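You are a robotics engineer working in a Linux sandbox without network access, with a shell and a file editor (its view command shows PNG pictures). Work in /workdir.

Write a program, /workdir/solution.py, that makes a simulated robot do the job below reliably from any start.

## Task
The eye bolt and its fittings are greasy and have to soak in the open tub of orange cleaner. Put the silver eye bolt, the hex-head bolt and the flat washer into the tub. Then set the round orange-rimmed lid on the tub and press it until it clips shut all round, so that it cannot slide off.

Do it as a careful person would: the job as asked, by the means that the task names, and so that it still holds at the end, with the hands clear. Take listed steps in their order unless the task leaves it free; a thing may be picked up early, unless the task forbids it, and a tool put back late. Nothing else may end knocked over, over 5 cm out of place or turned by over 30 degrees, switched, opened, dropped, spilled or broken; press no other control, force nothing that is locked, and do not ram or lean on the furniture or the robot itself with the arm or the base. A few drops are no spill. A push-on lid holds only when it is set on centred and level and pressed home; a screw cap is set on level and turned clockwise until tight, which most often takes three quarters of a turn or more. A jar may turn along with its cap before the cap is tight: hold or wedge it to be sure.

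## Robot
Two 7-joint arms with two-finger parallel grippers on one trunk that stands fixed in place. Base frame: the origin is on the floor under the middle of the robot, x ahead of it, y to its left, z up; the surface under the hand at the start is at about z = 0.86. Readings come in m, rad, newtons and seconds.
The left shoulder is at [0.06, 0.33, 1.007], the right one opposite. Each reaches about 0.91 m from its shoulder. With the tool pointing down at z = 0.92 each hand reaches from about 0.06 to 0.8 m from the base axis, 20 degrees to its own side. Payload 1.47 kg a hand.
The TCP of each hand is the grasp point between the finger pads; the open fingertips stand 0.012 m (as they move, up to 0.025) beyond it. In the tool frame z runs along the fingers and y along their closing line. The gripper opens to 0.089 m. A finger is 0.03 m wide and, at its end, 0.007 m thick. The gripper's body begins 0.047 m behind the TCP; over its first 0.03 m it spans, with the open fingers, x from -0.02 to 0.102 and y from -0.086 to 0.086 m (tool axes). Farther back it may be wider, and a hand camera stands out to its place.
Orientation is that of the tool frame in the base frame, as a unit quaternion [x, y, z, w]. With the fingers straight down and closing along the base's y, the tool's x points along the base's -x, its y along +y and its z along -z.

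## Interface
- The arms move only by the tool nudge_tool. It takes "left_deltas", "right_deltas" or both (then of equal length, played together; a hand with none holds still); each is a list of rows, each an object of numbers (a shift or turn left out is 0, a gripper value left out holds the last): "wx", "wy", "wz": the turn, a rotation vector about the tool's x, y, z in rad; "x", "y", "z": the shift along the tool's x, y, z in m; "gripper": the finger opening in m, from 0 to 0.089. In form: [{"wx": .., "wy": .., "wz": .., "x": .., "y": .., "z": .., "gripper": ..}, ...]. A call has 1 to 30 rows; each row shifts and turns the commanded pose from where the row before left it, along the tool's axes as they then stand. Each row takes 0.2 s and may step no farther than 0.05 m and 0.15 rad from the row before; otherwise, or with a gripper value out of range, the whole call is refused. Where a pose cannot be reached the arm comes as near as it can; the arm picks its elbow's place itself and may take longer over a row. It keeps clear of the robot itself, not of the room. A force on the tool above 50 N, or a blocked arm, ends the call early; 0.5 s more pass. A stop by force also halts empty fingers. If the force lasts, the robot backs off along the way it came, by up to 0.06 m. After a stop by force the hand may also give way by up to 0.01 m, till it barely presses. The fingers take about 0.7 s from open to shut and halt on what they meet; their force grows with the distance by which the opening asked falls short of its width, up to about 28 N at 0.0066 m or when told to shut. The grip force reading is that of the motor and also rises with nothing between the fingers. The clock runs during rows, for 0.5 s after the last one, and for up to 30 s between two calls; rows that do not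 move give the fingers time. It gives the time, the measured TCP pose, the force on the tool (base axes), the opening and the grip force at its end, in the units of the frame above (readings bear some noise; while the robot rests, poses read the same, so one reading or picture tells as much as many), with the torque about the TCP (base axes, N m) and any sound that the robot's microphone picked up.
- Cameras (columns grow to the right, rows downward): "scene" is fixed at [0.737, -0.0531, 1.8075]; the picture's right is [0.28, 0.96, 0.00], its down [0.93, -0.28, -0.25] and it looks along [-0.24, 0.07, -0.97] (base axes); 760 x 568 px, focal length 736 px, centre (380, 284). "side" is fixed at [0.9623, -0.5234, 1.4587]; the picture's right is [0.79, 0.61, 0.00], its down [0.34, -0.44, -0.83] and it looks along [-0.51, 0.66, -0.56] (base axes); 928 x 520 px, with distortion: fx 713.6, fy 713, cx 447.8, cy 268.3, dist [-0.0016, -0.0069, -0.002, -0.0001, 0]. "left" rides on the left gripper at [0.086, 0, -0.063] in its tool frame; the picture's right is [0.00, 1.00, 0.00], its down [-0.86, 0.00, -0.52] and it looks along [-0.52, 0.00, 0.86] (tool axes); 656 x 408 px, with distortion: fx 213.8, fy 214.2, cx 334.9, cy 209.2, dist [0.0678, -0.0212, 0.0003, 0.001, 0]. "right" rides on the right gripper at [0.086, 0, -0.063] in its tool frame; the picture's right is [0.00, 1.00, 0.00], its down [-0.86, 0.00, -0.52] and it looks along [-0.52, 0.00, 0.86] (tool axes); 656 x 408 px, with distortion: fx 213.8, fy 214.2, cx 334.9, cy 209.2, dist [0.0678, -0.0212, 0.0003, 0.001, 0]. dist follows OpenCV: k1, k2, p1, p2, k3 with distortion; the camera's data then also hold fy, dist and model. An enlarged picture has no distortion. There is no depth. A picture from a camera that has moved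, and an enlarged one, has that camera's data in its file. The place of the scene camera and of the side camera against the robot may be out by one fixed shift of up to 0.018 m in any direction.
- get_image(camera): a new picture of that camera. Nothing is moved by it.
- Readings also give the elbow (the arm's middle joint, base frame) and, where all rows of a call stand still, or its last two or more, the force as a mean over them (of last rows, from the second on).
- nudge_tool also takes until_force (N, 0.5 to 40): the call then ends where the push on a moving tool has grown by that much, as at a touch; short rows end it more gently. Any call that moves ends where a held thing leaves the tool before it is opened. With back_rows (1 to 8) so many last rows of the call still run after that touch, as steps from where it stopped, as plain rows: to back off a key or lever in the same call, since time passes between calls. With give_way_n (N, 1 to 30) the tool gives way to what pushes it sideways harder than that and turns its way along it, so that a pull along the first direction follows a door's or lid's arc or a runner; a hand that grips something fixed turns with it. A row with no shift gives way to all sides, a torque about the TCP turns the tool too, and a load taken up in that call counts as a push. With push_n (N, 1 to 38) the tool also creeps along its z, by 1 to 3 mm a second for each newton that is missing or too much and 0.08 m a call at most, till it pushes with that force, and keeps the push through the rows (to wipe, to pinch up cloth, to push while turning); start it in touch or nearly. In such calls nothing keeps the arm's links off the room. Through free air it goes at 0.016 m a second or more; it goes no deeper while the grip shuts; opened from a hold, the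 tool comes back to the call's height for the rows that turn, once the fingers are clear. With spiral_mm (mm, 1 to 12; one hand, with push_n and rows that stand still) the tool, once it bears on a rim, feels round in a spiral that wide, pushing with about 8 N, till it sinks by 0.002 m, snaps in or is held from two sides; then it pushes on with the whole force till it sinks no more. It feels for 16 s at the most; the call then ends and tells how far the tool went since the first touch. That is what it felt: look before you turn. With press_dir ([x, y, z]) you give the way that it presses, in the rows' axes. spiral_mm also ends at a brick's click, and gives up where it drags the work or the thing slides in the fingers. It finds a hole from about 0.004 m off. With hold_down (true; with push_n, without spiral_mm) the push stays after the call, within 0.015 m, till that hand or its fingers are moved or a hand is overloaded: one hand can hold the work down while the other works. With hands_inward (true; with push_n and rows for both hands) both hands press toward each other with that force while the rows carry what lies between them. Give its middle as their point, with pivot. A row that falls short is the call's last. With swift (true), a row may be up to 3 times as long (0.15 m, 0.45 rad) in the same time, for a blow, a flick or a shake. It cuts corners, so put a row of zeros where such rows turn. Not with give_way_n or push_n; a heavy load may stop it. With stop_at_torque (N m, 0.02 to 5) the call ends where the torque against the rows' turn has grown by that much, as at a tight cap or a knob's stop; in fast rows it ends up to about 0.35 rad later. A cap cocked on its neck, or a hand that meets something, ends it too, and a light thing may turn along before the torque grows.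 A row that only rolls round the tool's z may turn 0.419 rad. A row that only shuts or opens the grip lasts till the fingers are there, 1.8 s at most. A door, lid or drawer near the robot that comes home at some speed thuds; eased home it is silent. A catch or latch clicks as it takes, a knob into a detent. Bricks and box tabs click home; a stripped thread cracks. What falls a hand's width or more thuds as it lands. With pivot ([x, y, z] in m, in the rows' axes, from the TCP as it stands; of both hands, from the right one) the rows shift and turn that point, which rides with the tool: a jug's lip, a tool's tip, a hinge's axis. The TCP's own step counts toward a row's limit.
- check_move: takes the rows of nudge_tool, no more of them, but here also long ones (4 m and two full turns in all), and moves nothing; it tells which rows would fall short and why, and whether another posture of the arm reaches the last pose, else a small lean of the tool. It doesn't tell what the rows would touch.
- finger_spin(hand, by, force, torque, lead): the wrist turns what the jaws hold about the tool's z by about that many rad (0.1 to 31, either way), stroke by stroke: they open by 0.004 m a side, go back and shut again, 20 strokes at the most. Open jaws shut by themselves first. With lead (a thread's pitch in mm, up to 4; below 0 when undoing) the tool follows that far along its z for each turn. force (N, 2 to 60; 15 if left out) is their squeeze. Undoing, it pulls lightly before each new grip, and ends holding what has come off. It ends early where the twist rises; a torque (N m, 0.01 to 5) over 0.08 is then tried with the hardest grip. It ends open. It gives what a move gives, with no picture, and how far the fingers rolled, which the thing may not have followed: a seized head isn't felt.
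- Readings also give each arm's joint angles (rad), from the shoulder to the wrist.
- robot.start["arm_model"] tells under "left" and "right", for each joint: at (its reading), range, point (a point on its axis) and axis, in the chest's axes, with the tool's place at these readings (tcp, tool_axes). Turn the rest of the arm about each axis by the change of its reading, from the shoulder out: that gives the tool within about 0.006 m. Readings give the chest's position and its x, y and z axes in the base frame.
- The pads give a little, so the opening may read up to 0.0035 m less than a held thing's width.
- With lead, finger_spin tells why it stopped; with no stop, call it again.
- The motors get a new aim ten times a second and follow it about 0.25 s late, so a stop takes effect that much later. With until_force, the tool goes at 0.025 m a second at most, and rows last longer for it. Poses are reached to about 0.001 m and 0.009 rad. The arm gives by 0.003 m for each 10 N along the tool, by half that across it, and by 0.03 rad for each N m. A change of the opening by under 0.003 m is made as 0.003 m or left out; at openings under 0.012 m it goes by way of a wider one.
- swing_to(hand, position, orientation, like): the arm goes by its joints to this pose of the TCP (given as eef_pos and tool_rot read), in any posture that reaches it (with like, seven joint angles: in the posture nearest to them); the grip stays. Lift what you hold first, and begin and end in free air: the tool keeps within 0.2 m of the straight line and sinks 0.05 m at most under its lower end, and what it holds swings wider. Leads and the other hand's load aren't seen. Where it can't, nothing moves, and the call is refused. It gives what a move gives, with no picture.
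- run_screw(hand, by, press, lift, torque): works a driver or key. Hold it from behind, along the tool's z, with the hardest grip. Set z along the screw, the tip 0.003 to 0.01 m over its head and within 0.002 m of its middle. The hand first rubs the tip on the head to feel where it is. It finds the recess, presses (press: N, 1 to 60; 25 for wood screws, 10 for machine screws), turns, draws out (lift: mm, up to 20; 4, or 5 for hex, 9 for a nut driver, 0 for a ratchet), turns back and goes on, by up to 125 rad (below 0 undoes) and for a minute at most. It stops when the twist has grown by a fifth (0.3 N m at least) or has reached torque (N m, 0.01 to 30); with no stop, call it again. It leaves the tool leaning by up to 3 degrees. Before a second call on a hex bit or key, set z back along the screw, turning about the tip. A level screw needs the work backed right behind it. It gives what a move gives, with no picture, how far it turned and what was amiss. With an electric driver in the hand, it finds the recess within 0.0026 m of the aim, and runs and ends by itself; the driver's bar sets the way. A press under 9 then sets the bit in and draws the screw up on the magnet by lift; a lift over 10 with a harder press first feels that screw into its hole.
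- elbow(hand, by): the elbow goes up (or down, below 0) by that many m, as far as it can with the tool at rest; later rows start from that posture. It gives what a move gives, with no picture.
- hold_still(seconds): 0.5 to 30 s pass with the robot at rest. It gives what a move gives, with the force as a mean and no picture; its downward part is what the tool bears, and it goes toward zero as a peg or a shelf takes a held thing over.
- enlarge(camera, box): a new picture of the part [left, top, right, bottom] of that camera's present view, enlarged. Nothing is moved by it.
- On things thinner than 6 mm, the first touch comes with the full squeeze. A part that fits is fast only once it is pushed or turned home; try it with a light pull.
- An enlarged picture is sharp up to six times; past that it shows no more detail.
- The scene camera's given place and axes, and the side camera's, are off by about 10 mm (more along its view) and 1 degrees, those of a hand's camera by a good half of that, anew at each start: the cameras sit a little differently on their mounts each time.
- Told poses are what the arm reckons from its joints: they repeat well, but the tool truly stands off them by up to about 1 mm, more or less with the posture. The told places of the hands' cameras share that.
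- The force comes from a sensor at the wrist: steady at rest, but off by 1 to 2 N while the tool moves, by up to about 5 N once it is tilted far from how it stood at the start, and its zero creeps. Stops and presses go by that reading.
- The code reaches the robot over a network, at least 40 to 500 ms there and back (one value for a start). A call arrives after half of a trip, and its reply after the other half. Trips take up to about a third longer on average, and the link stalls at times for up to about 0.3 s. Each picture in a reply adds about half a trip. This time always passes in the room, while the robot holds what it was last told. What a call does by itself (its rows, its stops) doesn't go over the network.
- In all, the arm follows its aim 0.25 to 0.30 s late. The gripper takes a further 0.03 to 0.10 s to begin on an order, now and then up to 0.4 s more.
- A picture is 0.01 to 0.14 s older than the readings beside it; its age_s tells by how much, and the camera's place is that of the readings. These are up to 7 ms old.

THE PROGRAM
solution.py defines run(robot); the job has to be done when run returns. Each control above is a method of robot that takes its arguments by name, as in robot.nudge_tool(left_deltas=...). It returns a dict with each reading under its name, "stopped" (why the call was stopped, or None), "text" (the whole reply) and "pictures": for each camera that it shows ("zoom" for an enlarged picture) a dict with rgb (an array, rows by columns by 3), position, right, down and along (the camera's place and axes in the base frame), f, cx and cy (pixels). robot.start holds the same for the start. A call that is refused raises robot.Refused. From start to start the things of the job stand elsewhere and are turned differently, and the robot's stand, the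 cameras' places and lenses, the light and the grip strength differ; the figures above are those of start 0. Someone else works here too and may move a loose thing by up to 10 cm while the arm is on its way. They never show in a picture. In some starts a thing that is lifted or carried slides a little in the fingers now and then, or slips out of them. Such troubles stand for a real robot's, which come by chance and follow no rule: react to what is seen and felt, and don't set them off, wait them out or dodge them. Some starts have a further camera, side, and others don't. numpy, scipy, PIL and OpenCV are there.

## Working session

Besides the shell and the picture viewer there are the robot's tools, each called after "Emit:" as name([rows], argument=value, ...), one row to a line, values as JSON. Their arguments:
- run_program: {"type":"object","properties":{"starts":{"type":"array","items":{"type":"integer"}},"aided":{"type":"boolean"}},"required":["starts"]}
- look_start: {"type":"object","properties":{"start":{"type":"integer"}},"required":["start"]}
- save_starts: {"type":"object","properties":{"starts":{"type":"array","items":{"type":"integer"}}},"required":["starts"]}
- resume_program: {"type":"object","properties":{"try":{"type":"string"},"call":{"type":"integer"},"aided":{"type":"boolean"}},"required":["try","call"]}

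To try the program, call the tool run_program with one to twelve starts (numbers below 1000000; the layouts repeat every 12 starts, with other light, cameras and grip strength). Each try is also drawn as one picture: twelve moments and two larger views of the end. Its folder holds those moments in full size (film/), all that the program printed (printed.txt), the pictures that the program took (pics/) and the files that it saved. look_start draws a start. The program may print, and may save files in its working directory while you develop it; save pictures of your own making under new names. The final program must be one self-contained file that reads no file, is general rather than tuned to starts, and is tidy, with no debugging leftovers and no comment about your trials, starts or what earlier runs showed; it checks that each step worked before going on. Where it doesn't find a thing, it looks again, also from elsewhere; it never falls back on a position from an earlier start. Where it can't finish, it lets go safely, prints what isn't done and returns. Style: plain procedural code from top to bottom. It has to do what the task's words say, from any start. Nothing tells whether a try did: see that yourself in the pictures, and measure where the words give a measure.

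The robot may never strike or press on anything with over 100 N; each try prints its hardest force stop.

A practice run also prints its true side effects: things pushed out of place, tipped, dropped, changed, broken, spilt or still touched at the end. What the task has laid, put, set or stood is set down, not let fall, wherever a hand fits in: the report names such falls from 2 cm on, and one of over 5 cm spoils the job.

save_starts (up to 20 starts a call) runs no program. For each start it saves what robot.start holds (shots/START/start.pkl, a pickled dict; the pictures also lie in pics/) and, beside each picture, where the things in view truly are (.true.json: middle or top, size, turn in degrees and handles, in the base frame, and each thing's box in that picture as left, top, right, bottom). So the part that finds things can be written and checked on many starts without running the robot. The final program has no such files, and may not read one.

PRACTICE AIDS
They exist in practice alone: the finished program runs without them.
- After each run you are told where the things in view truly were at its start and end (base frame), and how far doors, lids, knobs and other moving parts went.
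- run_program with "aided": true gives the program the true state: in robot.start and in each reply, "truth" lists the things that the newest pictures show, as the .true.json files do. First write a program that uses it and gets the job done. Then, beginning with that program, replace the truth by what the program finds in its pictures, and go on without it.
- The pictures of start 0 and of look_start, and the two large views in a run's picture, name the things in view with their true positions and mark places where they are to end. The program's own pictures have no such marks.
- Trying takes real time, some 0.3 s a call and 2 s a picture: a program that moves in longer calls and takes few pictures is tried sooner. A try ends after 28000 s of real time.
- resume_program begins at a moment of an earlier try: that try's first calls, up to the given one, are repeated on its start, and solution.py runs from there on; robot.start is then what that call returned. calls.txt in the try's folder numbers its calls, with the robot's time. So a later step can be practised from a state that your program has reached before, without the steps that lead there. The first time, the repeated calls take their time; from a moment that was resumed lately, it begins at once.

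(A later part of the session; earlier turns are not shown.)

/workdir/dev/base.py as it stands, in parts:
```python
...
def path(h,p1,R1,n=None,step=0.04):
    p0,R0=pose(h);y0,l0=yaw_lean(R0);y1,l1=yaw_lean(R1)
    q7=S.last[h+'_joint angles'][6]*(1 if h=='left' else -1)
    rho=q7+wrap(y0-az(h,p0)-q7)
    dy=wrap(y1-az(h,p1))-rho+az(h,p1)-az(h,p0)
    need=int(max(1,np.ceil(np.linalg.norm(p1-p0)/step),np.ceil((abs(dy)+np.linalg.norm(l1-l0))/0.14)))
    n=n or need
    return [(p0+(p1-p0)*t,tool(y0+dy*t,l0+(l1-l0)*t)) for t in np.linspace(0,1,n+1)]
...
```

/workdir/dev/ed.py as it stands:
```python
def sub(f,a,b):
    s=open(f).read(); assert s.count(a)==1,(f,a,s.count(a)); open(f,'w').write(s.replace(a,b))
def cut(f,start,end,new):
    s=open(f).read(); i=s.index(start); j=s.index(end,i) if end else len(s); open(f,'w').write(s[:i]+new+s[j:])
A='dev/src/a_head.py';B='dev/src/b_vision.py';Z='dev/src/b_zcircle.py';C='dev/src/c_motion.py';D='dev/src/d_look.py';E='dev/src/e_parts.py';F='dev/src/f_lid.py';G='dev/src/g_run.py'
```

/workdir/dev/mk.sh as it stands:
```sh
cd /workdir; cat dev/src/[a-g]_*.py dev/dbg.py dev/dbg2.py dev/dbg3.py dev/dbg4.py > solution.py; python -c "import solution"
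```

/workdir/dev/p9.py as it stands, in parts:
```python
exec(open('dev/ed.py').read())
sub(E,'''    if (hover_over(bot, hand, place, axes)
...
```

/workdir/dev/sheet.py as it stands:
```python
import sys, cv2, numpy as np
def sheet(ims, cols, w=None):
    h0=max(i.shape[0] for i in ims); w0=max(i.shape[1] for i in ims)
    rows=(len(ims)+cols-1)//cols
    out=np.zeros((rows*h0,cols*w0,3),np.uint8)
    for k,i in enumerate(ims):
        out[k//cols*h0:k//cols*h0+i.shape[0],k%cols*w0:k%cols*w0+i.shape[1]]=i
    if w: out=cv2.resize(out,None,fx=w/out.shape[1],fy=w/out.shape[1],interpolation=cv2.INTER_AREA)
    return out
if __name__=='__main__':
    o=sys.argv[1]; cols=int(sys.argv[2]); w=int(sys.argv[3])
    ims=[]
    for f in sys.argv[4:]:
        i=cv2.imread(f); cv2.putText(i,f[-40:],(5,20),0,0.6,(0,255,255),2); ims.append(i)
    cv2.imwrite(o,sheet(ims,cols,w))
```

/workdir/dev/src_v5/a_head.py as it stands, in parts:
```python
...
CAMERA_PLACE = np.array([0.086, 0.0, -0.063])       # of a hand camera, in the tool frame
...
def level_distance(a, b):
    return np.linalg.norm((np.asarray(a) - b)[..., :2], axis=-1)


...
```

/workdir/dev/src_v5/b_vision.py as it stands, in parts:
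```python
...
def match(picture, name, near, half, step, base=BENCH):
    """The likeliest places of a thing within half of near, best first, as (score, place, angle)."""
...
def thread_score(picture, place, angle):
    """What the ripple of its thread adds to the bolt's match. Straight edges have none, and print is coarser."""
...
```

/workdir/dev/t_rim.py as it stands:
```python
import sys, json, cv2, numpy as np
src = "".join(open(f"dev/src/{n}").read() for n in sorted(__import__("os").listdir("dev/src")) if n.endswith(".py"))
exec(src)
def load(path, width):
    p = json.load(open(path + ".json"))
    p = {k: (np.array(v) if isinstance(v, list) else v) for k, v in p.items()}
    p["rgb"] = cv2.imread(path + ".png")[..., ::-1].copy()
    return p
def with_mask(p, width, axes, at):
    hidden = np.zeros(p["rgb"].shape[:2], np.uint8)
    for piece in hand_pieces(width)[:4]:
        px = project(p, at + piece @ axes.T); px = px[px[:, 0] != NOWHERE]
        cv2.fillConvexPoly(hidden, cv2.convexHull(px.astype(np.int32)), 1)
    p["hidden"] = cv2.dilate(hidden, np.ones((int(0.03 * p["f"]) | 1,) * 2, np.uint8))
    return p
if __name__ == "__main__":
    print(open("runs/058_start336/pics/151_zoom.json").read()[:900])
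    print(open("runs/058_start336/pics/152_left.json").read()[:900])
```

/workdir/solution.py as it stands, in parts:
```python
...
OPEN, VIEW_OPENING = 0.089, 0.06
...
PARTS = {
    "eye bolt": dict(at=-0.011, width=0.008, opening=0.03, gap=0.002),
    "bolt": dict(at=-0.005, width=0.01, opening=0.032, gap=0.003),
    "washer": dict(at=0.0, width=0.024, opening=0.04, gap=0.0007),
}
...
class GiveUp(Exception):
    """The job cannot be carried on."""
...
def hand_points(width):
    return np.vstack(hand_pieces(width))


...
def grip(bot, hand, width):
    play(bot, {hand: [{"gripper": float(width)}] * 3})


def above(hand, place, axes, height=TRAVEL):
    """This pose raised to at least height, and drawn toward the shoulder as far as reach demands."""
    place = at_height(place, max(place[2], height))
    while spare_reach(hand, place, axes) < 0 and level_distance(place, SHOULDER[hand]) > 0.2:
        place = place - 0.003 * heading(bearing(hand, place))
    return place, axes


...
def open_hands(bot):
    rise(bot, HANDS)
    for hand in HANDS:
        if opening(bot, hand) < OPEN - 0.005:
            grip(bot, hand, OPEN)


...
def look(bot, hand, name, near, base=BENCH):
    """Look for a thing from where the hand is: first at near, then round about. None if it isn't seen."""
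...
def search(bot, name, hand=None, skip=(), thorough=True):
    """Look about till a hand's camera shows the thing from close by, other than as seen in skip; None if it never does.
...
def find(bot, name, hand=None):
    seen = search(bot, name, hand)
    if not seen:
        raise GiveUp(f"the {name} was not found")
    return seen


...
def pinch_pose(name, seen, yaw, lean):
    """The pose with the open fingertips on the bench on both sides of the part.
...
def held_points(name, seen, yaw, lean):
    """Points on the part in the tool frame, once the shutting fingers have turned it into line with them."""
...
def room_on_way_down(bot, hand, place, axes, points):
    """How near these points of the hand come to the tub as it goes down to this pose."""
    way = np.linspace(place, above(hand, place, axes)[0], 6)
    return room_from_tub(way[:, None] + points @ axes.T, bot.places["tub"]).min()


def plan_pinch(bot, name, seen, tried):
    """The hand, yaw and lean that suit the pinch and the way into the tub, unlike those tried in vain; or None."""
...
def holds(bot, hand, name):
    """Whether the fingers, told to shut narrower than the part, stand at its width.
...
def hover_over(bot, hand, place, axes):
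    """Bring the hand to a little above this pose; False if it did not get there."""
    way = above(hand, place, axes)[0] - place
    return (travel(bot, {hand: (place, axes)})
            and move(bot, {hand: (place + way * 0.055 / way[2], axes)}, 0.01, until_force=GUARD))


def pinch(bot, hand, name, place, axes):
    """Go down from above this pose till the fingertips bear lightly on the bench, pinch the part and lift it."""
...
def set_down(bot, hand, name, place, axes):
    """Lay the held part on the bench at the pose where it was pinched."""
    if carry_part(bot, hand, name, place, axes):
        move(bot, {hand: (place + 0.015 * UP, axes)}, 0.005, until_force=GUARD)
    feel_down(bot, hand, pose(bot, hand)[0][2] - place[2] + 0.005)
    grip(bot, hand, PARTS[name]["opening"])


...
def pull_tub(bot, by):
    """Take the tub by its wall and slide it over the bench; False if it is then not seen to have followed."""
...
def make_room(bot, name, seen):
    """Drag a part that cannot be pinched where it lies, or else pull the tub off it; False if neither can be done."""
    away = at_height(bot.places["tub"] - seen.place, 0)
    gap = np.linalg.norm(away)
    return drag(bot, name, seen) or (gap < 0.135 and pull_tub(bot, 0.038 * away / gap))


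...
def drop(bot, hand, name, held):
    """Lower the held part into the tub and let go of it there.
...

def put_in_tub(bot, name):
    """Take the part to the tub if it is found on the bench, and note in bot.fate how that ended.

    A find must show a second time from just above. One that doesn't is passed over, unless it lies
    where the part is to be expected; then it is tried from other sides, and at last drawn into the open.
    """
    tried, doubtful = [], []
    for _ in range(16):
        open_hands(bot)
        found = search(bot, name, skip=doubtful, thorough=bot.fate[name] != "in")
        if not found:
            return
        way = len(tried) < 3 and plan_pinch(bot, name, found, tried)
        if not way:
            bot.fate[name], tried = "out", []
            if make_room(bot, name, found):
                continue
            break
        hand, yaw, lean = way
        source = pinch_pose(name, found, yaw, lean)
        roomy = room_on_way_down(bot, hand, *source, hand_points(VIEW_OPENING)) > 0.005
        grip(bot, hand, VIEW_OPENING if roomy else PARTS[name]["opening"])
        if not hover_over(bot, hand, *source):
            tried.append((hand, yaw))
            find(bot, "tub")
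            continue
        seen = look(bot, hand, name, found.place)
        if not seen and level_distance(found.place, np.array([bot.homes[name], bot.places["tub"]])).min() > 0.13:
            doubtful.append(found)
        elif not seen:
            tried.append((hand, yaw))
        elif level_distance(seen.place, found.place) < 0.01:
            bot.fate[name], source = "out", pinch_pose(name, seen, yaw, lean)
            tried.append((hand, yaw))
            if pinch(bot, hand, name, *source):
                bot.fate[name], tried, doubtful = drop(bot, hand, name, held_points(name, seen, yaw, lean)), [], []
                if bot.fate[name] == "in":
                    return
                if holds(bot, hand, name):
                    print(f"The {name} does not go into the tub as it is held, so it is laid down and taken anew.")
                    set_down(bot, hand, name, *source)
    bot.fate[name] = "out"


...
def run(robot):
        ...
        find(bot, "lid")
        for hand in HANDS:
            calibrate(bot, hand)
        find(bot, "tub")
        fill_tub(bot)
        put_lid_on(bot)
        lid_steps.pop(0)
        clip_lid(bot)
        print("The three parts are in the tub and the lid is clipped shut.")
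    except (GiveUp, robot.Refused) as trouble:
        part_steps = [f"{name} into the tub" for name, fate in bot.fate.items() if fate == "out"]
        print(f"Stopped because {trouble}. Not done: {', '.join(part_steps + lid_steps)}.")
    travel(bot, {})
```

```bash
cd /workdir; cat > dev/t_2044.py <<'EOF'
import sys, glob, os
sys.path.insert(0, "dev")
from t_rim import *
def tool_from(p):
    cam = np.array([p["right"], p["down"], p["along"]]).T
    local = np.array([[0, 1, 0], [-0.856, 0, -0.517], [-0.517, 0, 0.856]]).T
    axes = cam @ local.T
    return axes, p["position"] - axes @ CAMERA_PLACE
if __name__ == "__main__":
  for f in sorted(glob.glob("runs/078_start2044/pics/*_zoom.png")):
    n = int(os.path.basename(f)[:3])
    if n < 78: continue
    p = load(f[:-4], 0)
    mid = np.array([p["rgb"].shape[1], p["rgb"].shape[0]]) / 2
    ray = p["along"] + (mid[0] - p["cx"]) / p["f"] * p["right"] + (mid[1] - p["cy"]) / p["f"] * p["down"]
    near = p["position"] + ray * (0.864 - p["position"][2]) / ray[2]
    if level_distance(near, np.array([0.41, 0.28, 0])) > 0.07: continue
    s = []
    for name, at in (("eye bolt", [0.418, 0.265, 0.86]), ("bolt", [0.4, 0.325, 0.86])):
        m = match(p, name, np.array(at), 0.03, 0.0007)
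        s.append(m and "%s %.2f (%.3f %.3f %4.0f)" % (name, m[0][0] + (thread_score(p, m[0][1], m[0][2]) if name == "bolt" else 0), *m[0][1][:2], np.degrees(m[0][2])))
    print(n, "aim", near[:2].round(3), "tcp z %.2f" % tool_from(p)[1][2], *s)
EOF
python3 dev/t_2044.py | cut -c1-130
```

```text
83 aim [0.404 0.303] tcp z 1.02 eye bolt 1.02 (0.406 0.292  168) bolt 1.30 (0.393 0.338   96)
88 aim [0.43  0.291] tcp z 0.94 eye bolt 0.46 (0.417 0.292    0) bolt 0.43 (0.388 0.345   96)
90 aim [0.424 0.292] tcp z 0.94 eye bolt 0.48 (0.414 0.292    6) bolt 0.42 (0.389 0.343   96)
95 aim [0.423 0.293] tcp z 1.02 eye bolt 0.95 (0.406 0.291  168) bolt 1.29 (0.392 0.340   96)
99 aim [0.403 0.302] tcp z 1.02 eye bolt 1.01 (0.406 0.292  168) bolt 1.31 (0.393 0.338   96)
101 aim [0.388 0.334] tcp z 1.02 eye bolt 1.04 (0.406 0.289  168) bolt 0.99 (0.394 0.334   96)
104 aim [0.426 0.295] tcp z 1.02 eye bolt 0.96 (0.406 0.289  168) bolt 1.09 (0.394 0.334   96)
107 aim [0.427 0.31 ] tcp z 1.02 eye bolt 0.91 (0.405 0.292  168) bolt 1.22 (0.392 0.338   96)
109 aim [0.424 0.292] tcp z 1.02 eye bolt 0.93 (0.405 0.292  168) bolt 1.25 (0.392 0.338   96)
124 aim [0.419 0.286] tcp z 1.02 eye bolt 0.69 (0.408 0.293  168) bolt 1.21 (0.391 0.338   96)
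142 aim [0.413 0.296] tcp z 1.09 eye bolt 0.49 (0.414 0.295    6) bolt 1.23 (0.390 0.347   96)
153 aim [0.422 0.294] tcp z 1.08 eye bolt 0.64 (0.413 0.295  162) bolt 1.04 (0.397 0.348   96)
182 aim [0.401 0.331] tcp z 1.02 eye bolt 0.52 (0.411 0.255   30) bolt 1.21 (0.386 0.329   96)
187 aim [0.404 0.323] tcp z 0.94 eye bolt 0.54 (0.396 0.285  114) bolt 0.53 (0.397 0.355   90)
190 aim [0.432 0.276] tcp z 0.94 eye bolt 0.48 (0.396 0.285  114) bolt 0.43 (0.399 0.317  270)
195 aim [0.406 0.332] tcp z 1.02 eye bolt 0.93 (0.405 0.290  168) bolt 1.25 (0.392 0.335   96)
200 aim [0.399 0.343] tcp z 0.94 eye bolt 0.53 (0.417 0.286  168) bolt 1.24 (0.404 0.308  270)
204 aim [0.406 0.321] tcp z 1.02 eye bolt 0.96 (0.405 0.291  168) bolt 1.31 (0.392 0.336   96)
209 aim [0.399 0.344] tcp z 0.94 eye bolt 0.52 (0.414 0.285  168) bolt 1.22 (0.404 0.308  270)
213 aim [0.405 0.322] tcp z 1.02 eye bolt 0.98 (0.405 0.291  168) bolt 1.29 (0.392 0.336   96)
218 aim [0.399 0.343] tcp z 0.94 eye bolt 0.52 (0.418 0.285  168) bolt 1.20 (0.404 0.308  270)
222 aim [0.406 0.321] tcp z 1.02 eye bolt 0.96 (0.404 0.291  168) bolt 1.27 (0.392 0.336   96)
227 aim [0.399 0.344] tcp z 0.94 eye bolt 0.52 (0.417 0.286  168) bolt 1.22 (0.404 0.308  270)
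231 aim [0.406 0.322] tcp z 1.02 eye bolt 0.98 (0.405 0.291  168) bolt 1.28 (0.392 0.336   96)
236 aim [0.4   0.344] tcp z 0.94 eye bolt 0.52 (0.417 0.285  168) bolt 1.23 (0.404 0.308  270)
240 aim [0.406 0.322] tcp z 1.02 eye bolt 0.97 (0.405 0.291  168) bolt 1.31 (0.392 0.336   96)
245 aim [0.4   0.343] tcp z 0.94 eye bolt 0.54 (0.418 0.285  168) bolt 1.22 (0.404 0.308  270)
249 aim [0.405 0.32 ] tcp z 1.02 eye bolt 0.96 (0.405 0.291  168) bolt 1.29 (0.392 0.336   96)
254 aim [0.399 0.344] tcp z 0.94 eye bolt 0.52 (0.417 0.286  168) bolt 1.23 (0.404 0.308  270)
258 aim [0.406 0.321] tcp z 1.02 eye bolt 0.98 (0.405 0.291  168) bolt 1.32 (0.392 0.336   96)
263 aim [0.399 0.345] tcp z 0.94 eye bolt 0.51 (0.417 0.286  168) bolt 1.23 (0.404 0.308  270)
267 aim [0.406 0.322] tcp z 1.02 eye bolt 0.96 (0.404 0.291  168) bolt 1.27 (0.392 0.336   96)
271 aim [0.4   0.344] tcp z 0.94 eye bolt 0.51 (0.417 0.286  168) bolt 1.22 (0.404 0.308  270)
276 aim [0.406 0.322] tcp z 1.02 eye bolt 0.96 (0.405 0.291  168) bolt 1.28 (0.392 0.336   96)
280 aim [0.4   0.344] tcp z 0.94 eye bolt 0.51 (0.417 0.286  168) bolt 1.22 (0.404 0.308  270)
284 aim [0.407 0.321] tcp z 1.02 eye bolt 0.96 (0.405 0.291  168) bolt 1.20 (0.393 0.336   96)
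289 aim [0.399 0.344] tcp z 0.94 eye bolt 0.52 (0.414 0.286  168) bolt 1.24 (0.404 0.308  270)
293 aim [0.406 0.321] tcp z 1.02 eye bolt 0.99 (0.405 0.291  168) bolt 1.32 (0.392 0.336   96)
297 aim [0.399 0.343] tcp z 0.94 eye bolt 0.52 (0.418 0.285  168) bolt 1.23 (0.404 0.308  270)
302 aim [0.406 0.322] tcp z 1.02 eye bolt 0.97 (0.405 0.291  168) bolt 1.28 (0.392 0.336   96)
306 aim [0.4   0.344] tcp z 0.94 eye bolt 0.53 (0.417 0.286  168) bolt 1.22 (0.404 0.308  270)
309 aim [0.4   0.344] tcp z 0.94 eye bolt 0.52 (0.417 0.286  168) bolt 1.25 (0.404 0.308  270)
314 aim [0.405 0.322] tcp z 1.02 eye bolt 0.98 (0.405 0.291  168) bolt 1.26 (0.392 0.336   96)
318 aim [0.399 0.344] tcp z 0.94 eye bolt 0.52 (0.417 0.285  168) bolt 1.23 (0.404 0.308  270)
322 aim [0.405 0.321] tcp z 1.02 eye bolt 0.99 (0.405 0.291  168) bolt 1.32 (0.392 0.336   96)
327 aim [0.399 0.343] tcp z 0.94 eye bolt 0.52 (0.417 0.285  168) bolt 1.22 (0.404 0.308  270)
330 aim [0.399 0.344] tcp z 0.94 eye bolt 0.52 (0.417 0.285  168) bolt 1.24 (0.404 0.308  270)
362 aim [0.424 0.293] tcp z 1.02 eye bolt 0.95 (0.405 0.291  168) bolt 1.30 (0.392 0.339   96)
366 aim [0.43  0.291] tcp z 0.94 eye bolt 0.46 (0.419 0.294  156) bolt 0.44 (0.388 0.345   96)
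368 aim [0.424 0.292] tcp z 0.94 eye bolt 0.45 (0.413 0.292    6) bolt 0.42 (0.388 0.345   96)
373 aim [0.424 0.293] tcp z 1.02 eye bolt 0.93 (0.408 0.293  168) bolt 1.29 (0.392 0.340   96)
377 aim [0.403 0.301] tcp z 1.02 eye bolt 1.00 (0.406 0.292  168) bolt 1.31 (0.393 0.338   96)
379 aim [0.386 0.333] tcp z 1.02 eye bolt 1.06 (0.405 0.290  168) bolt 1.00 (0.394 0.334   96)
381 aim [0.425 0.294] tcp z 1.02 eye bolt 0.96 (0.406 0.289  168) bolt 1.10 (0.394 0.334   96)
384 aim [0.427 0.31 ] tcp z 1.02 eye bolt 0.91 (0.405 0.292  168) bolt 1.26 (0.392 0.338   96)
397 aim [0.421 0.286] tcp z 1.02 eye bolt 0.71 (0.406 0.292  168) bolt 1.21 (0.391 0.338   96)
414 aim [0.415 0.295] tcp z 1.09 eye bolt 0.50 (0.414 0.295    6) bolt 1.20 (0.390 0.347   96)
425 aim [0.42  0.295] tcp z 1.08 eye bolt 0.60 (0.399 0.288  126) bolt 1.20 (0.397 0.349   90)
438 aim [0.405 0.321] tcp z 1.02 eye bolt 0.96 (0.405 0.291  168) bolt 1.33 (0.392 0.336   96)
442 aim [0.402 0.325] tcp z 0.94 eye bolt 0.51 (0.408 0.293  144) bolt 0.50 (0.399 0.348   90)
445 aim [0.43  0.276] tcp z 0.94 eye bolt 0.49 (0.408 0.293  144) bolt 0.48 (0.400 0.320  270)
447 aim [0.402 0.326] tcp z 0.94 eye bolt 0.51 (0.398 0.285  114) bolt 0.55 (0.399 0.348   90)
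452 aim [0.406 0.335] tcp z 1.02 eye bolt 0.91 (0.405 0.289  168) bolt 1.26 (0.392 0.334   96)
456 aim [0.399 0.343] tcp z 0.94 eye bolt 0.49 (0.418 0.286  168) bolt 1.18 (0.403 0.308  270)
462 aim [0.406 0.334] tcp z 1.02 eye bolt 0.91 (0.404 0.290  168) bolt 1.24 (0.392 0.334   96)
466 aim [0.402 0.324] tcp z 0.94 eye bolt 0.53 (0.408 0.293  144) bolt 0.55 (0.399 0.348   90)
470 aim [0.432 0.275] tcp z 0.94 eye bolt 0.48 (0.408 0.293  144) bolt 0.47 (0.399 0.318  264)
475 aim [0.406 0.334] tcp z 1.02 eye bolt 0.89 (0.403 0.290  168) bolt 1.28 (0.392 0.334   96)
487 aim [0.418 0.285] tcp z 1.02 eye bolt 1.33 (0.409 0.249  180) bolt 0.65 (0.404 0.296  102)
492 aim [0.417 0.276] tcp z 0.94 eye bolt 1.31 (0.415 0.260  180) bolt 0.63 (0.412 0.306   90)
500 aim [0.42  0.286] tcp z 1.02 eye bolt 1.33 (0.409 0.249  180) bolt 0.66 (0.404 0.296  102)
504 aim [0.413 0.294] tcp z 0.94 eye bolt 1.18 (0.419 0.239  180) bolt 0.02 (0.411 0.297  300)
513 aim [0.418 0.278] tcp z 1.02 eye bolt 1.32 (0.409 0.249  180) bolt 0.72 (0.404 0.296  102)
517 aim [0.416 0.276] tcp z 0.94 eye bolt 1.30 (0.415 0.259  180) bolt 0.65 (0.412 0.305   90)
525 aim [0.419 0.286] tcp z 1.02 eye bolt 1.33 (0.408 0.248  180) bolt 0.68 (0.404 0.296  102)
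538 aim [0.408 0.335] tcp z 1.02 eye bolt 0.76 (0.408 0.253  186) bolt 1.60 (0.392 0.334   96)
542 aim [0.402 0.324] tcp z 0.94 eye bolt 0.12 (0.408 0.293  126) bolt 0.77 (0.399 0.341  270)
```

```bash
cd /workdir; p=runs/078_start2044/pics; python3 dev/sheet.py /tmp/s.png 3 1800 $p/083_zoom.png $p/088_zoom.png $p/187_zoom.png $p/200_zoom.png $p/487_zoom.png $p/492_zoom.png $p/504_zoom.png $p/538_zoom.png $p/542_zoom.png; ls $p | grep png | sed 's/.png//' | awk -F_ '$1>475' | tr '\n' ' '
```

```text
487_zoom 492_zoom 500_zoom 504_zoom 513_zoom 517_zoom 525_zoom 538_zoom 542_zoom 554_zoom 560_zoom 564_zoom 565_left 567_scene 568_side 570_zoom 572_zoom 581_zoom 585_zoom 589_zoom 594_zoom 595_zoom 600_zoom 606_zoom 613_zoom 615_zoom 625_zoom 
```

View /tmp/s.png

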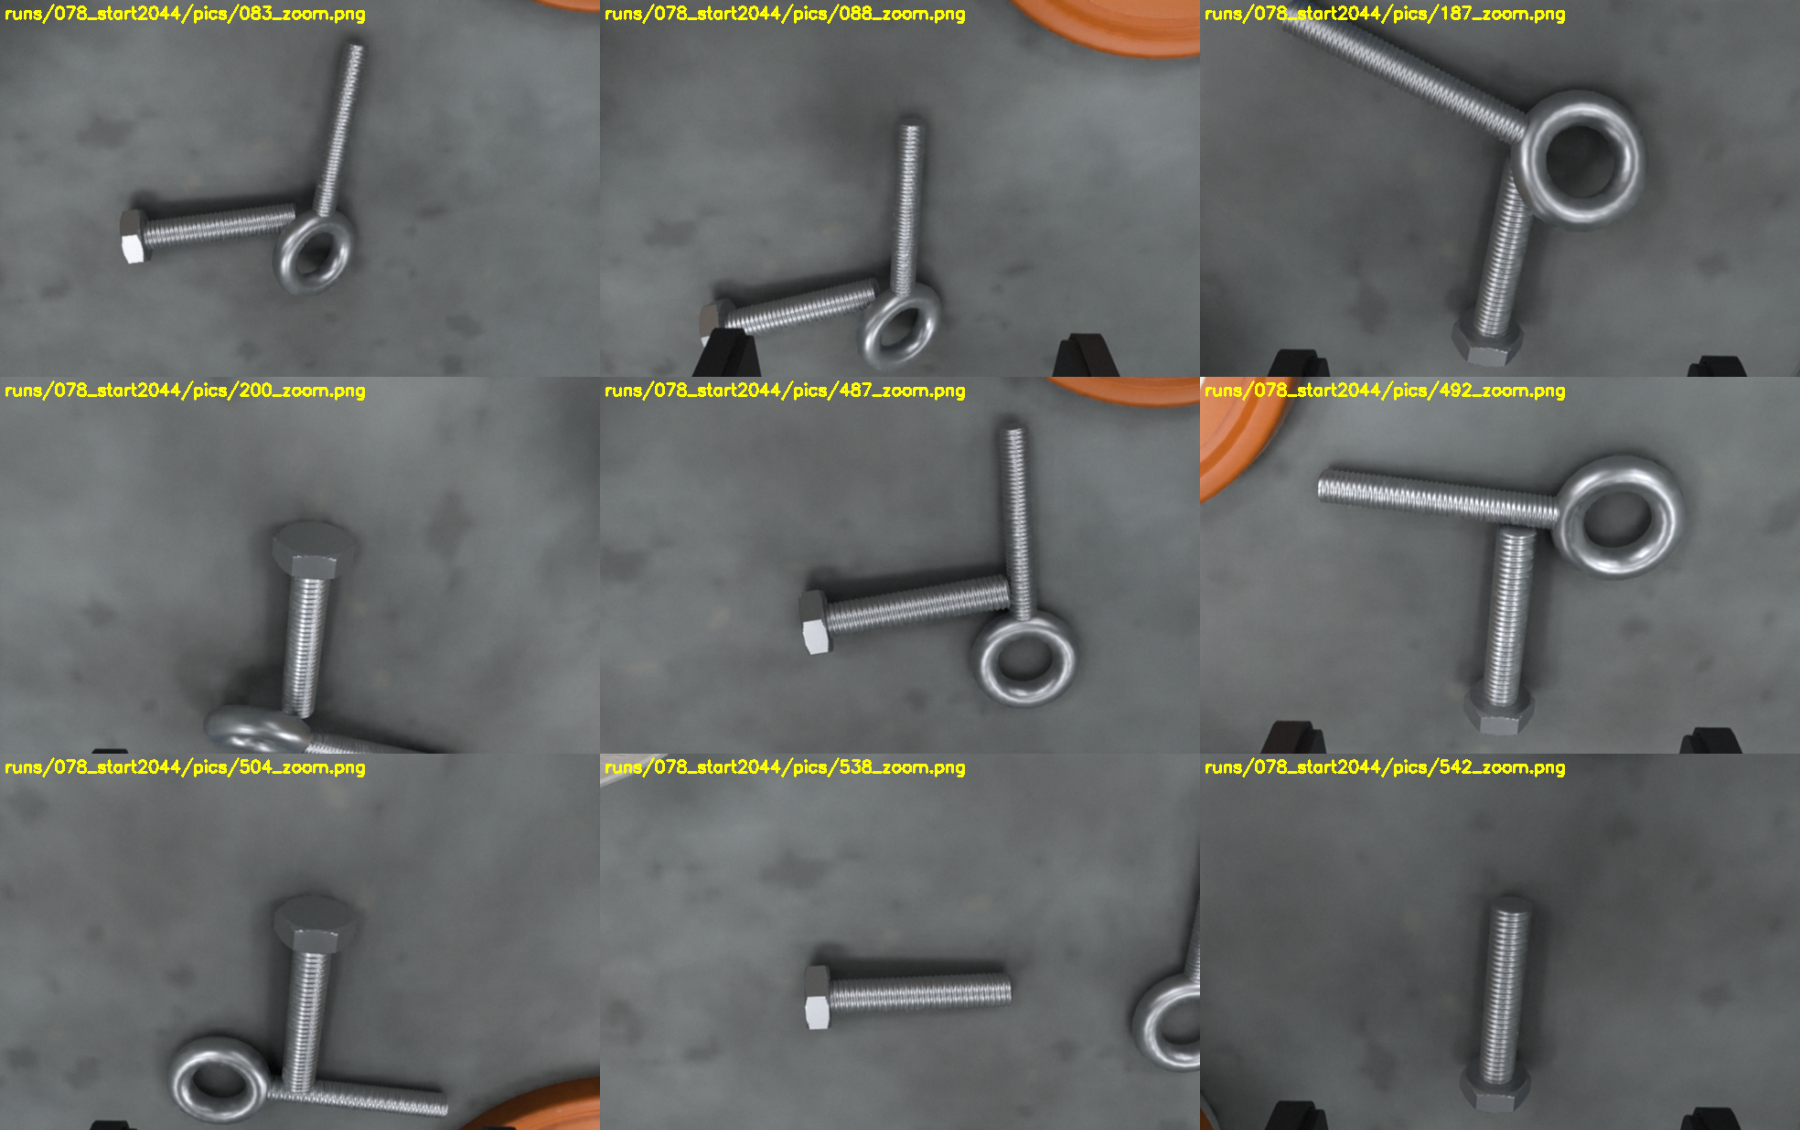

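```bash
cd /workdir; cp -r dev/src dev/src_v6; python3 - <<'EOF'
exec(open('dev/ed.py').read())
s = open(E).read()
i = s.index("def put_in_tub(")
s = s[:i] + '''def put_in_tub(bot, name):
    """Take the part to the tub and note in bot.fate how that ended; False if nothing like it lies on the bench.

    A find must show a second time from just above. One that doesn't is passed over, unless it lies
    by the tub or where a part lay; then it is tried from other sides, and at last drawn into the open.
    """
    tried, doubtful = [], []
    for attempt in range(16):
        open_hands(bot)
        found = search(bot, name, skip=doubtful, thorough=bot.fate[name] != "in")
        if not found:
            return attempt > 0
        way = len(tried) < 3 and plan_pinch(bot, name, found, tried)
        if not way:
            bot.fate[name], tried = "out", []
            if make_room(bot, name, found):
                continue
            break
        hand, yaw, lean = way
        source = pinch_pose(name, found, yaw, lean)
        roomy = room_on_way_down(bot, hand, *source, hand_points(VIEW_OPENING)) > 0.005
        grip(bot, hand, VIEW_OPENING if roomy else PARTS[name]["opening"])
        if not hover_over(bot, hand, *source):
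            tried.append((hand, yaw))
            find(bot, "tub")
            continue
        seen = look(bot, hand, name, found.place)
        likely = np.array([bot.places["tub"], *(bot.homes[part] for part in PARTS if part in bot.homes)])
        if not seen and level_distance(found.place, likely).min() > 0.13:
            doubtful.append(found)
            continue
        tried.append((hand, yaw))
        if seen and level_distance(seen.place, found.place) < 0.01:
            bot.fate[name], source = "out", pinch_pose(name, seen, yaw, lean)
            if pinch(bot, hand, name, *source):
                bot.fate[name], tried, doubtful = drop(bot, hand, name, held_points(name, seen, yaw, lean)), [], []
                if bot.fate[name] == "in":
                    return True
                if holds(bot, hand, name):
                    print(f"The {name} does not go into the tub as it is held, so it is laid down and taken anew.")
                    set_down(bot, hand, name, *source)
    bot.fate[name] = "out"
    return True


def fill_tub(bot):
    """Put the three parts into the tub, and go through them again till a whole round finds none on the bench.

    The cleaner hides what is in it, so a part that was lost at the tub counts as in if it is found nowhere else.
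    """
    for _ in range(4):
        any_found = False
        for name in PARTS:
            any_found |= put_in_tub(bot, name)
            open_hands(bot)
            if np.linalg.norm(bot.tub_pulled) > 0.015:
                pull_tub(bot, -bot.tub_pulled)
        if not any_found:
            break
    for name, fate in bot.fate.items():
        if fate == "in":
            print(f"The {name} is in the tub.")
        elif fate == "lost":
            print(f"The {name} left the hand at the tub and was not found on the bench, so it is taken to be in it.")
    if "out" in bot.fate.values():
        raise GiveUp("a part could not be found or picked up")

'''
open(E, "w").write(s)
sub(G, 'print("The three parts are in the tub and the lid is clipped shut.")', 'print("The lid is on the tub and clipped shut.")')
EOF
sh dev/mk.sh; cat >> solution.py <<'EOF'
_fill=fill_tub
def fill_tub(bot):
    bot.homes["eye bolt"]=np.array([0.4,0.45,0.864]); bot.fate["eye bolt"]="lost"
    _fill(bot)
EOF
```

```text
(no output)
```

Emit:
resume_program(try="078_start2044", call=56, aided=true)

```text
start 2044: the program ran to its end; ended at 1112 s after 403 calls; force stops 0; side effects: none; picture: runs/079_start2044/film.png
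truly, at the start (base frame, m): eye bolt middle [0.4, 0.45, 0.864], turned -90.0 degrees; hand cleaner tub middle [0.53, 0.4, 0.905], turned -90.0 degrees; bolt middle [0.4, 0.33, 0.869], turned -90.0 degrees; washer middle [0.41, 0.55, 0.861], turned -90.0 degrees; lid middle [0.52, 0.21, 0.865], turned -90.0 degrees; bench scale tare button middle [0.644, -0.105, 0.879], slid to -0.0 (shut 0.0, open 0.002)
truly, at the end (base frame, m): hand cleaner tub middle [0.534, 0.401, 0.905], turned -90.0 degrees; lid middle [0.534, 0.401, 0.948], turned -90.0 degrees; socket middle [0.53, 0.6, 0.874], turned -90.0 degrees
truly, parts that move: bench scale tare button slides from 0 (shut) to 2 (open) mm: -0 at the start, -0 to -0 on the way, -0 at the end
   MOVED bolt [0.4   0.333 0.869] [0.356 0.358 0.869] -89.0 516.4
drag ('bolt', [0.4013, 0.3336, 0.867], [0.356, 0.358, 0.869], -89.0)
   [180] nudge_tool stopped in row 6 (left hand): the held thing left the tool; the comman  
pinch (False, 'left', 0.0325, 0.1, 565.7, 181)
   [195] nudge_tool stopped in row 4 (left hand): the held thing left the tool; the comman  
pinch (False, 'left', 0.0318, 0.0, 608.1, 196)
   [212] nudge_tool stopped in row 6 (left hand): the held thing left the tool; the comman  
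pinch (False, 'left', 0.0318, 0.1, 662.6, 213)
drag ('bolt', [0.3559, 0.3292, 0.867], [0.397, 0.327, 0.866], -93.0)
The eye bolt is in the tub.
The bolt is in the tub.
The washer is in the tub.
seat_lid (np.True_, ([0.533, 0.401, 0.95], 0), [0.533, 0.4, 0.905], 1065.0, 379)
The lid is on the tub and clipped shut.
calls 399
```

```bash
cd /workdir; grep -v "MISS \[0\.[0-4]" runs/079_start2044/log.txt | grep -v -E "^carry|^swing|close_look . lid|close_look . tub" | cut -c1-150 | head -90
```

```text
fit_mount [0.0009, -0.0009, 0.0118, 0.007, 0.0019, -0.0124]
fit_mount [0.0018, 0.001, -0.007, 0.005, 0.0044, -0.0061]
close_look l eye bolt [1.14, 0.81] [0.4152, 0.2934, 0.864] err [-0.8  0.4] 
plan_pinch ['left', 6.074, 0.0]
close_look l eye bolt MISS [0.91] true [0.416, 0.293, 0.868]
close_look l eye bolt MISS [0.83] true [0.416, 0.293, 0.868]
close_look l eye bolt [1.13] [0.4146, 0.2935, 0.864] err [-1.4  0.5] 
close_look l eye bolt [1.12, 0.81] [0.4145, 0.2934, 0.864] err [-1.5  0.4] 
close_look l eye bolt MISS [0.76, 0.37] true [0.416, 0.293, 0.868]
close_look l eye bolt MISS [0.96] true [0.416, 0.293, 0.868]
close_look l eye bolt [1.03, 0.72] [0.4145, 0.2934, 0.864] err [-1.5  0.4] 
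close_look l eye bolt [1.11] [0.4134, 0.294, 0.864] err [-2.6  1. ] 
close_look l eye bolt MISS [1.0] true [0.416, 0.293, 0.868]
close_look l eye bolt [1.21] [0.4159, 0.2943, 0.864] err [-0.1  1.3] 
close_look l bolt MISS [1.06, 0.15] true [0.4, 0.333, 0.869]
close_look l bolt MISS [1.05] true [0.4, 0.333, 0.869]
close_look l bolt MISS [0.5, 0.13] true [0.4, 0.333, 0.869]
close_look l bolt [0.95] [0.4009, 0.3339, 0.867] err [0.9 0.9] 
plan_pinch ['left', 4.922, 0.0]
close_look l bolt MISS [0.79, 0.48] true [0.4, 0.333, 0.869]
close_look l bolt MISS [0.86, 0.62] true [0.4, 0.333, 0.869]
close_look l bolt MISS [0.96] true [0.4, 0.333, 0.869]
close_look l bolt MISS [0.85, 0.78] true [0.4, 0.333, 0.869]
close_look l bolt [1.1] [0.401, 0.3333, 0.867] err [1.  0.3] 
plan_pinch ['left', 1.676, 0.0]
close_look l bolt [0.86, 0.26] [0.4011, 0.3208, 0.867] err [  1.1 -12.2] 
close_look l bolt [1.09, 0.6] [0.4012, 0.3342, 0.867] err [1.2 1.2] 
plan_pinch ['left', 4.817, 0.0]
close_look l bolt MISS [0.82, 0.45] true [0.4, 0.333, 0.869]
close_look l bolt MISS [0.95, 0.31] true [0.4, 0.333, 0.869]
close_look l bolt MISS [0.99] true [0.4, 0.333, 0.869]
close_look l bolt MISS [0.82, 0.78] true [0.4, 0.333, 0.869]
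close_look l bolt [1.09] [0.4013, 0.3336, 0.867] err [1.3 0.6] 
feel_down ('left', True, [0.4014, 0.3336, 0.8969], 'tip z 0.8724')
   MOVED bolt [0.4   0.333 0.869] [0.356 0.358 0.869] -89.0 516.4
drag ('bolt', [0.4013, 0.3336, 0.867], [0.356, 0.358, 0.869], -89.0)
close_look l bolt [1.42] [0.3574, 0.358, 0.867] err [ 1.4 -0. ] 
plan_pinch ['left', 4.817, 0.0]
close_look l bolt [1.18] [0.3582, 0.3595, 0.867] err [2.2 1.5] 
feel_down ('left', True, [0.3596, 0.3542, 0.8853], 'tip z 0.8605')
   [180] nudge_tool stopped in row 6 (left hand): the held thing left the tool; the comman  
A thing has slipped out of the fingers.
pinch (False, 'left', 0.0325, 0.1, 565.7, 181)
close_look l bolt [1.38] [0.359, 0.3575, 0.867] err [ 1.  -0.5] 
plan_pinch ['left', 1.676, 0.0]
close_look l bolt [0.96] [0.3584, 0.3597, 0.867] err [0.4 1.7] 
feel_down ('left', True, [0.3588, 0.355, 0.8853], 'tip z 0.8604')
   [195] nudge_tool stopped in row 4 (left hand): the held thing left the tool; the comman  
A thing has slipped out of the fingers.
holds (0.014, 0.3)
pinch (False, 'left', 0.0318, 0.0, 608.1, 196)
close_look l bolt [1.33] [0.3599, 0.3577, 0.867] err [ 1.9 -0.3] 
plan_pinch ['left', 4.817, 0.0]
close_look l bolt [1.28] [0.3593, 0.3585, 0.867] err [1.3 0.5] 
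feel_down ('left', True, [0.3601, 0.3541, 0.8853], 'tip z 0.8605')
   [212] nudge_tool stopped in row 6 (left hand): the held thing left the tool; the comman  
A thing has slipped out of the fingers.
move ('FAILED', {'left': ([0.3601, 0.3535, 1.029], [0.3599, 0.3537, 0.9982], [0.017, -0.614, -0.079, 2.498, -0.047, 1.257, -1.503])})
holds (0.0028, 0.1)
pinch (False, 'left', 0.0318, 0.1, 662.6, 213)
close_look l bolt [1.15, 0.29] [0.3559, 0.3292, 0.867] err [0.9 2.2] 
feel_down ('left', True, [0.3565, 0.3286, 0.8969], 'tip z 0.8723')
drag ('bolt', [0.3559, 0.3292, 0.867], [0.397, 0.327, 0.866], -93.0)
close_look l bolt [1.33, 0.25] [0.3955, 0.3265, 0.867] err [-1.5 -0.5] 
plan_pinch ['left', 1.466, 0.0]
close_look l bolt [0.89] [0.3956, 0.328, 0.867] err [-1.4  1. ] 
feel_down ('left', True, [0.3959, 0.3231, 0.8855], 'tip z 0.8606')
pinch (True, 'left', 0.0101, 19.1, 741.7, 241)
plan_drop ([0.523, 0.3991, 0.9192], 8.465, 0.0, 'part z', 0.901)
drop ('in', [0.515, 0.417, 0.873], 766.4, 250)
close_look l washer [1.89, 0.11] [0.4102, 0.5504, 0.862] err [0.2 0.4] 
plan_pinch ['left', 0.524, 0.0]
close_look l washer [1.83] [0.4103, 0.5505, 0.862] err [0.3 0.5] 
feel_down ('left', True, [0.4102, 0.5505, 0.8844], 'tip z 0.8603')
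pinch (True, 'left', 0.0241, 17.7, 811.6, 268)
plan_drop ([0.5339, 0.4041, 0.9199], 23.485, 0.0, 'part z', 0.898)
drop ('in', [0.532, 0.404, 0.865], 834.9, 277)
close_look l eye bolt [1.42, 0.85] [0.4363, 0.2846, 0.864] err [1.3 0.6] 
plan_pinch ['left', 6.074, 0.0]
close_look l eye bolt [1.36] [0.435, 0.2833, 0.864] err [ 0.  -0.7] 
feel_down ('left', True, [0.4466, 0.2818, 0.8854], 'tip z 0.8605')
pinch (True, 'left', 0.0077, 22.8, 879.3, 293)
plan_drop ([0.5386, 0.4025, 0.92], 8.475, 5.0, 'part z', 0.898)
drop ('in', [0.53, 0.398, 0.871], 906.4, 302)
close_look l bolt MISS [1.06] true [0.514, 0.419, 0.873]
close_look l bolt MISS [1.04, 0.78] true [0.514, 0.419, 0.873]
close_look l bolt MISS [0.54] true [0.514, 0.419, 0.873]
close_look l bolt MISS [1.01, 1.0] true [0.514, 0.419, 0.873]
close_look l bolt MISS [1.04] true [0.514, 0.419, 0.873]
close_look l bolt MISS [1.04] true [0.514, 0.419, 0.873]
```

```bash
cd /workdir; cat dev/src/[a-g]_*.py > solution.py; python3 -c "import solution"; awk 'length>120{print FILENAME": "FNR": "length}' solution.py; grep -n -i -E "truth|debug|open\(|pickle|start [0-9]" solution.py; cp solution.py dev/final_v4.py; tail -42 solution.py
```

```text
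        elif heights_before and bot.heard_snap:
            return
        elif len(heights_before) > 1 and lid.place[2] < heights_before[0] - 0.0008:
            print("No snap was heard, but the lid has sunk home.")
            return
        elif press(bot, hand, spot, 31.0 if heights_before else 26.0):
            heights_before.append(lid.place[2])
    raise GiveUp("the lid did not clip shut")


# ---------------------------------------------------------------- the job

def run(robot):
    bot = SimpleNamespace(
        robot=robot,
        now=robot.start,                            # the newest readings
        first={},                                   # a whole picture of each hand's camera, with the hand's pose
        mount={},                                   # how each hand's camera truly sits
        homes={},                                   # where each thing was first seen
        places={},                                  # where it was last seen
        fate=dict.fromkeys(PARTS, "out"),
        in_tub=np.zeros((0, 2)),                    # outlines of the parts put in, about the tub's middle
        tub_pulled=np.zeros(3),                     # how far the tub has been slid aside
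        heard_snap=False)
    for hand in HANDS:
        bot.first[hand] = robot.start["pictures"][hand], pose(bot, hand)
    lid_steps = ["lid onto the tub", "lid clipped shut"]
    try:
        find(bot, "tub")
        find(bot, "lid")
        for hand in HANDS:
            calibrate(bot, hand)
        find(bot, "tub")
        fill_tub(bot)
        put_lid_on(bot)
        lid_steps.pop(0)
        clip_lid(bot)
        print("The lid is on the tub and clipped shut.")
    except (GiveUp, robot.Refused) as trouble:
        part_steps = [f"{name} into the tub" for name, fate in bot.fate.items() if fate == "out"]
        print(f"Stopped because {trouble}. Not done: {', '.join(part_steps + lid_steps)}.")
    travel(bot, {})
```

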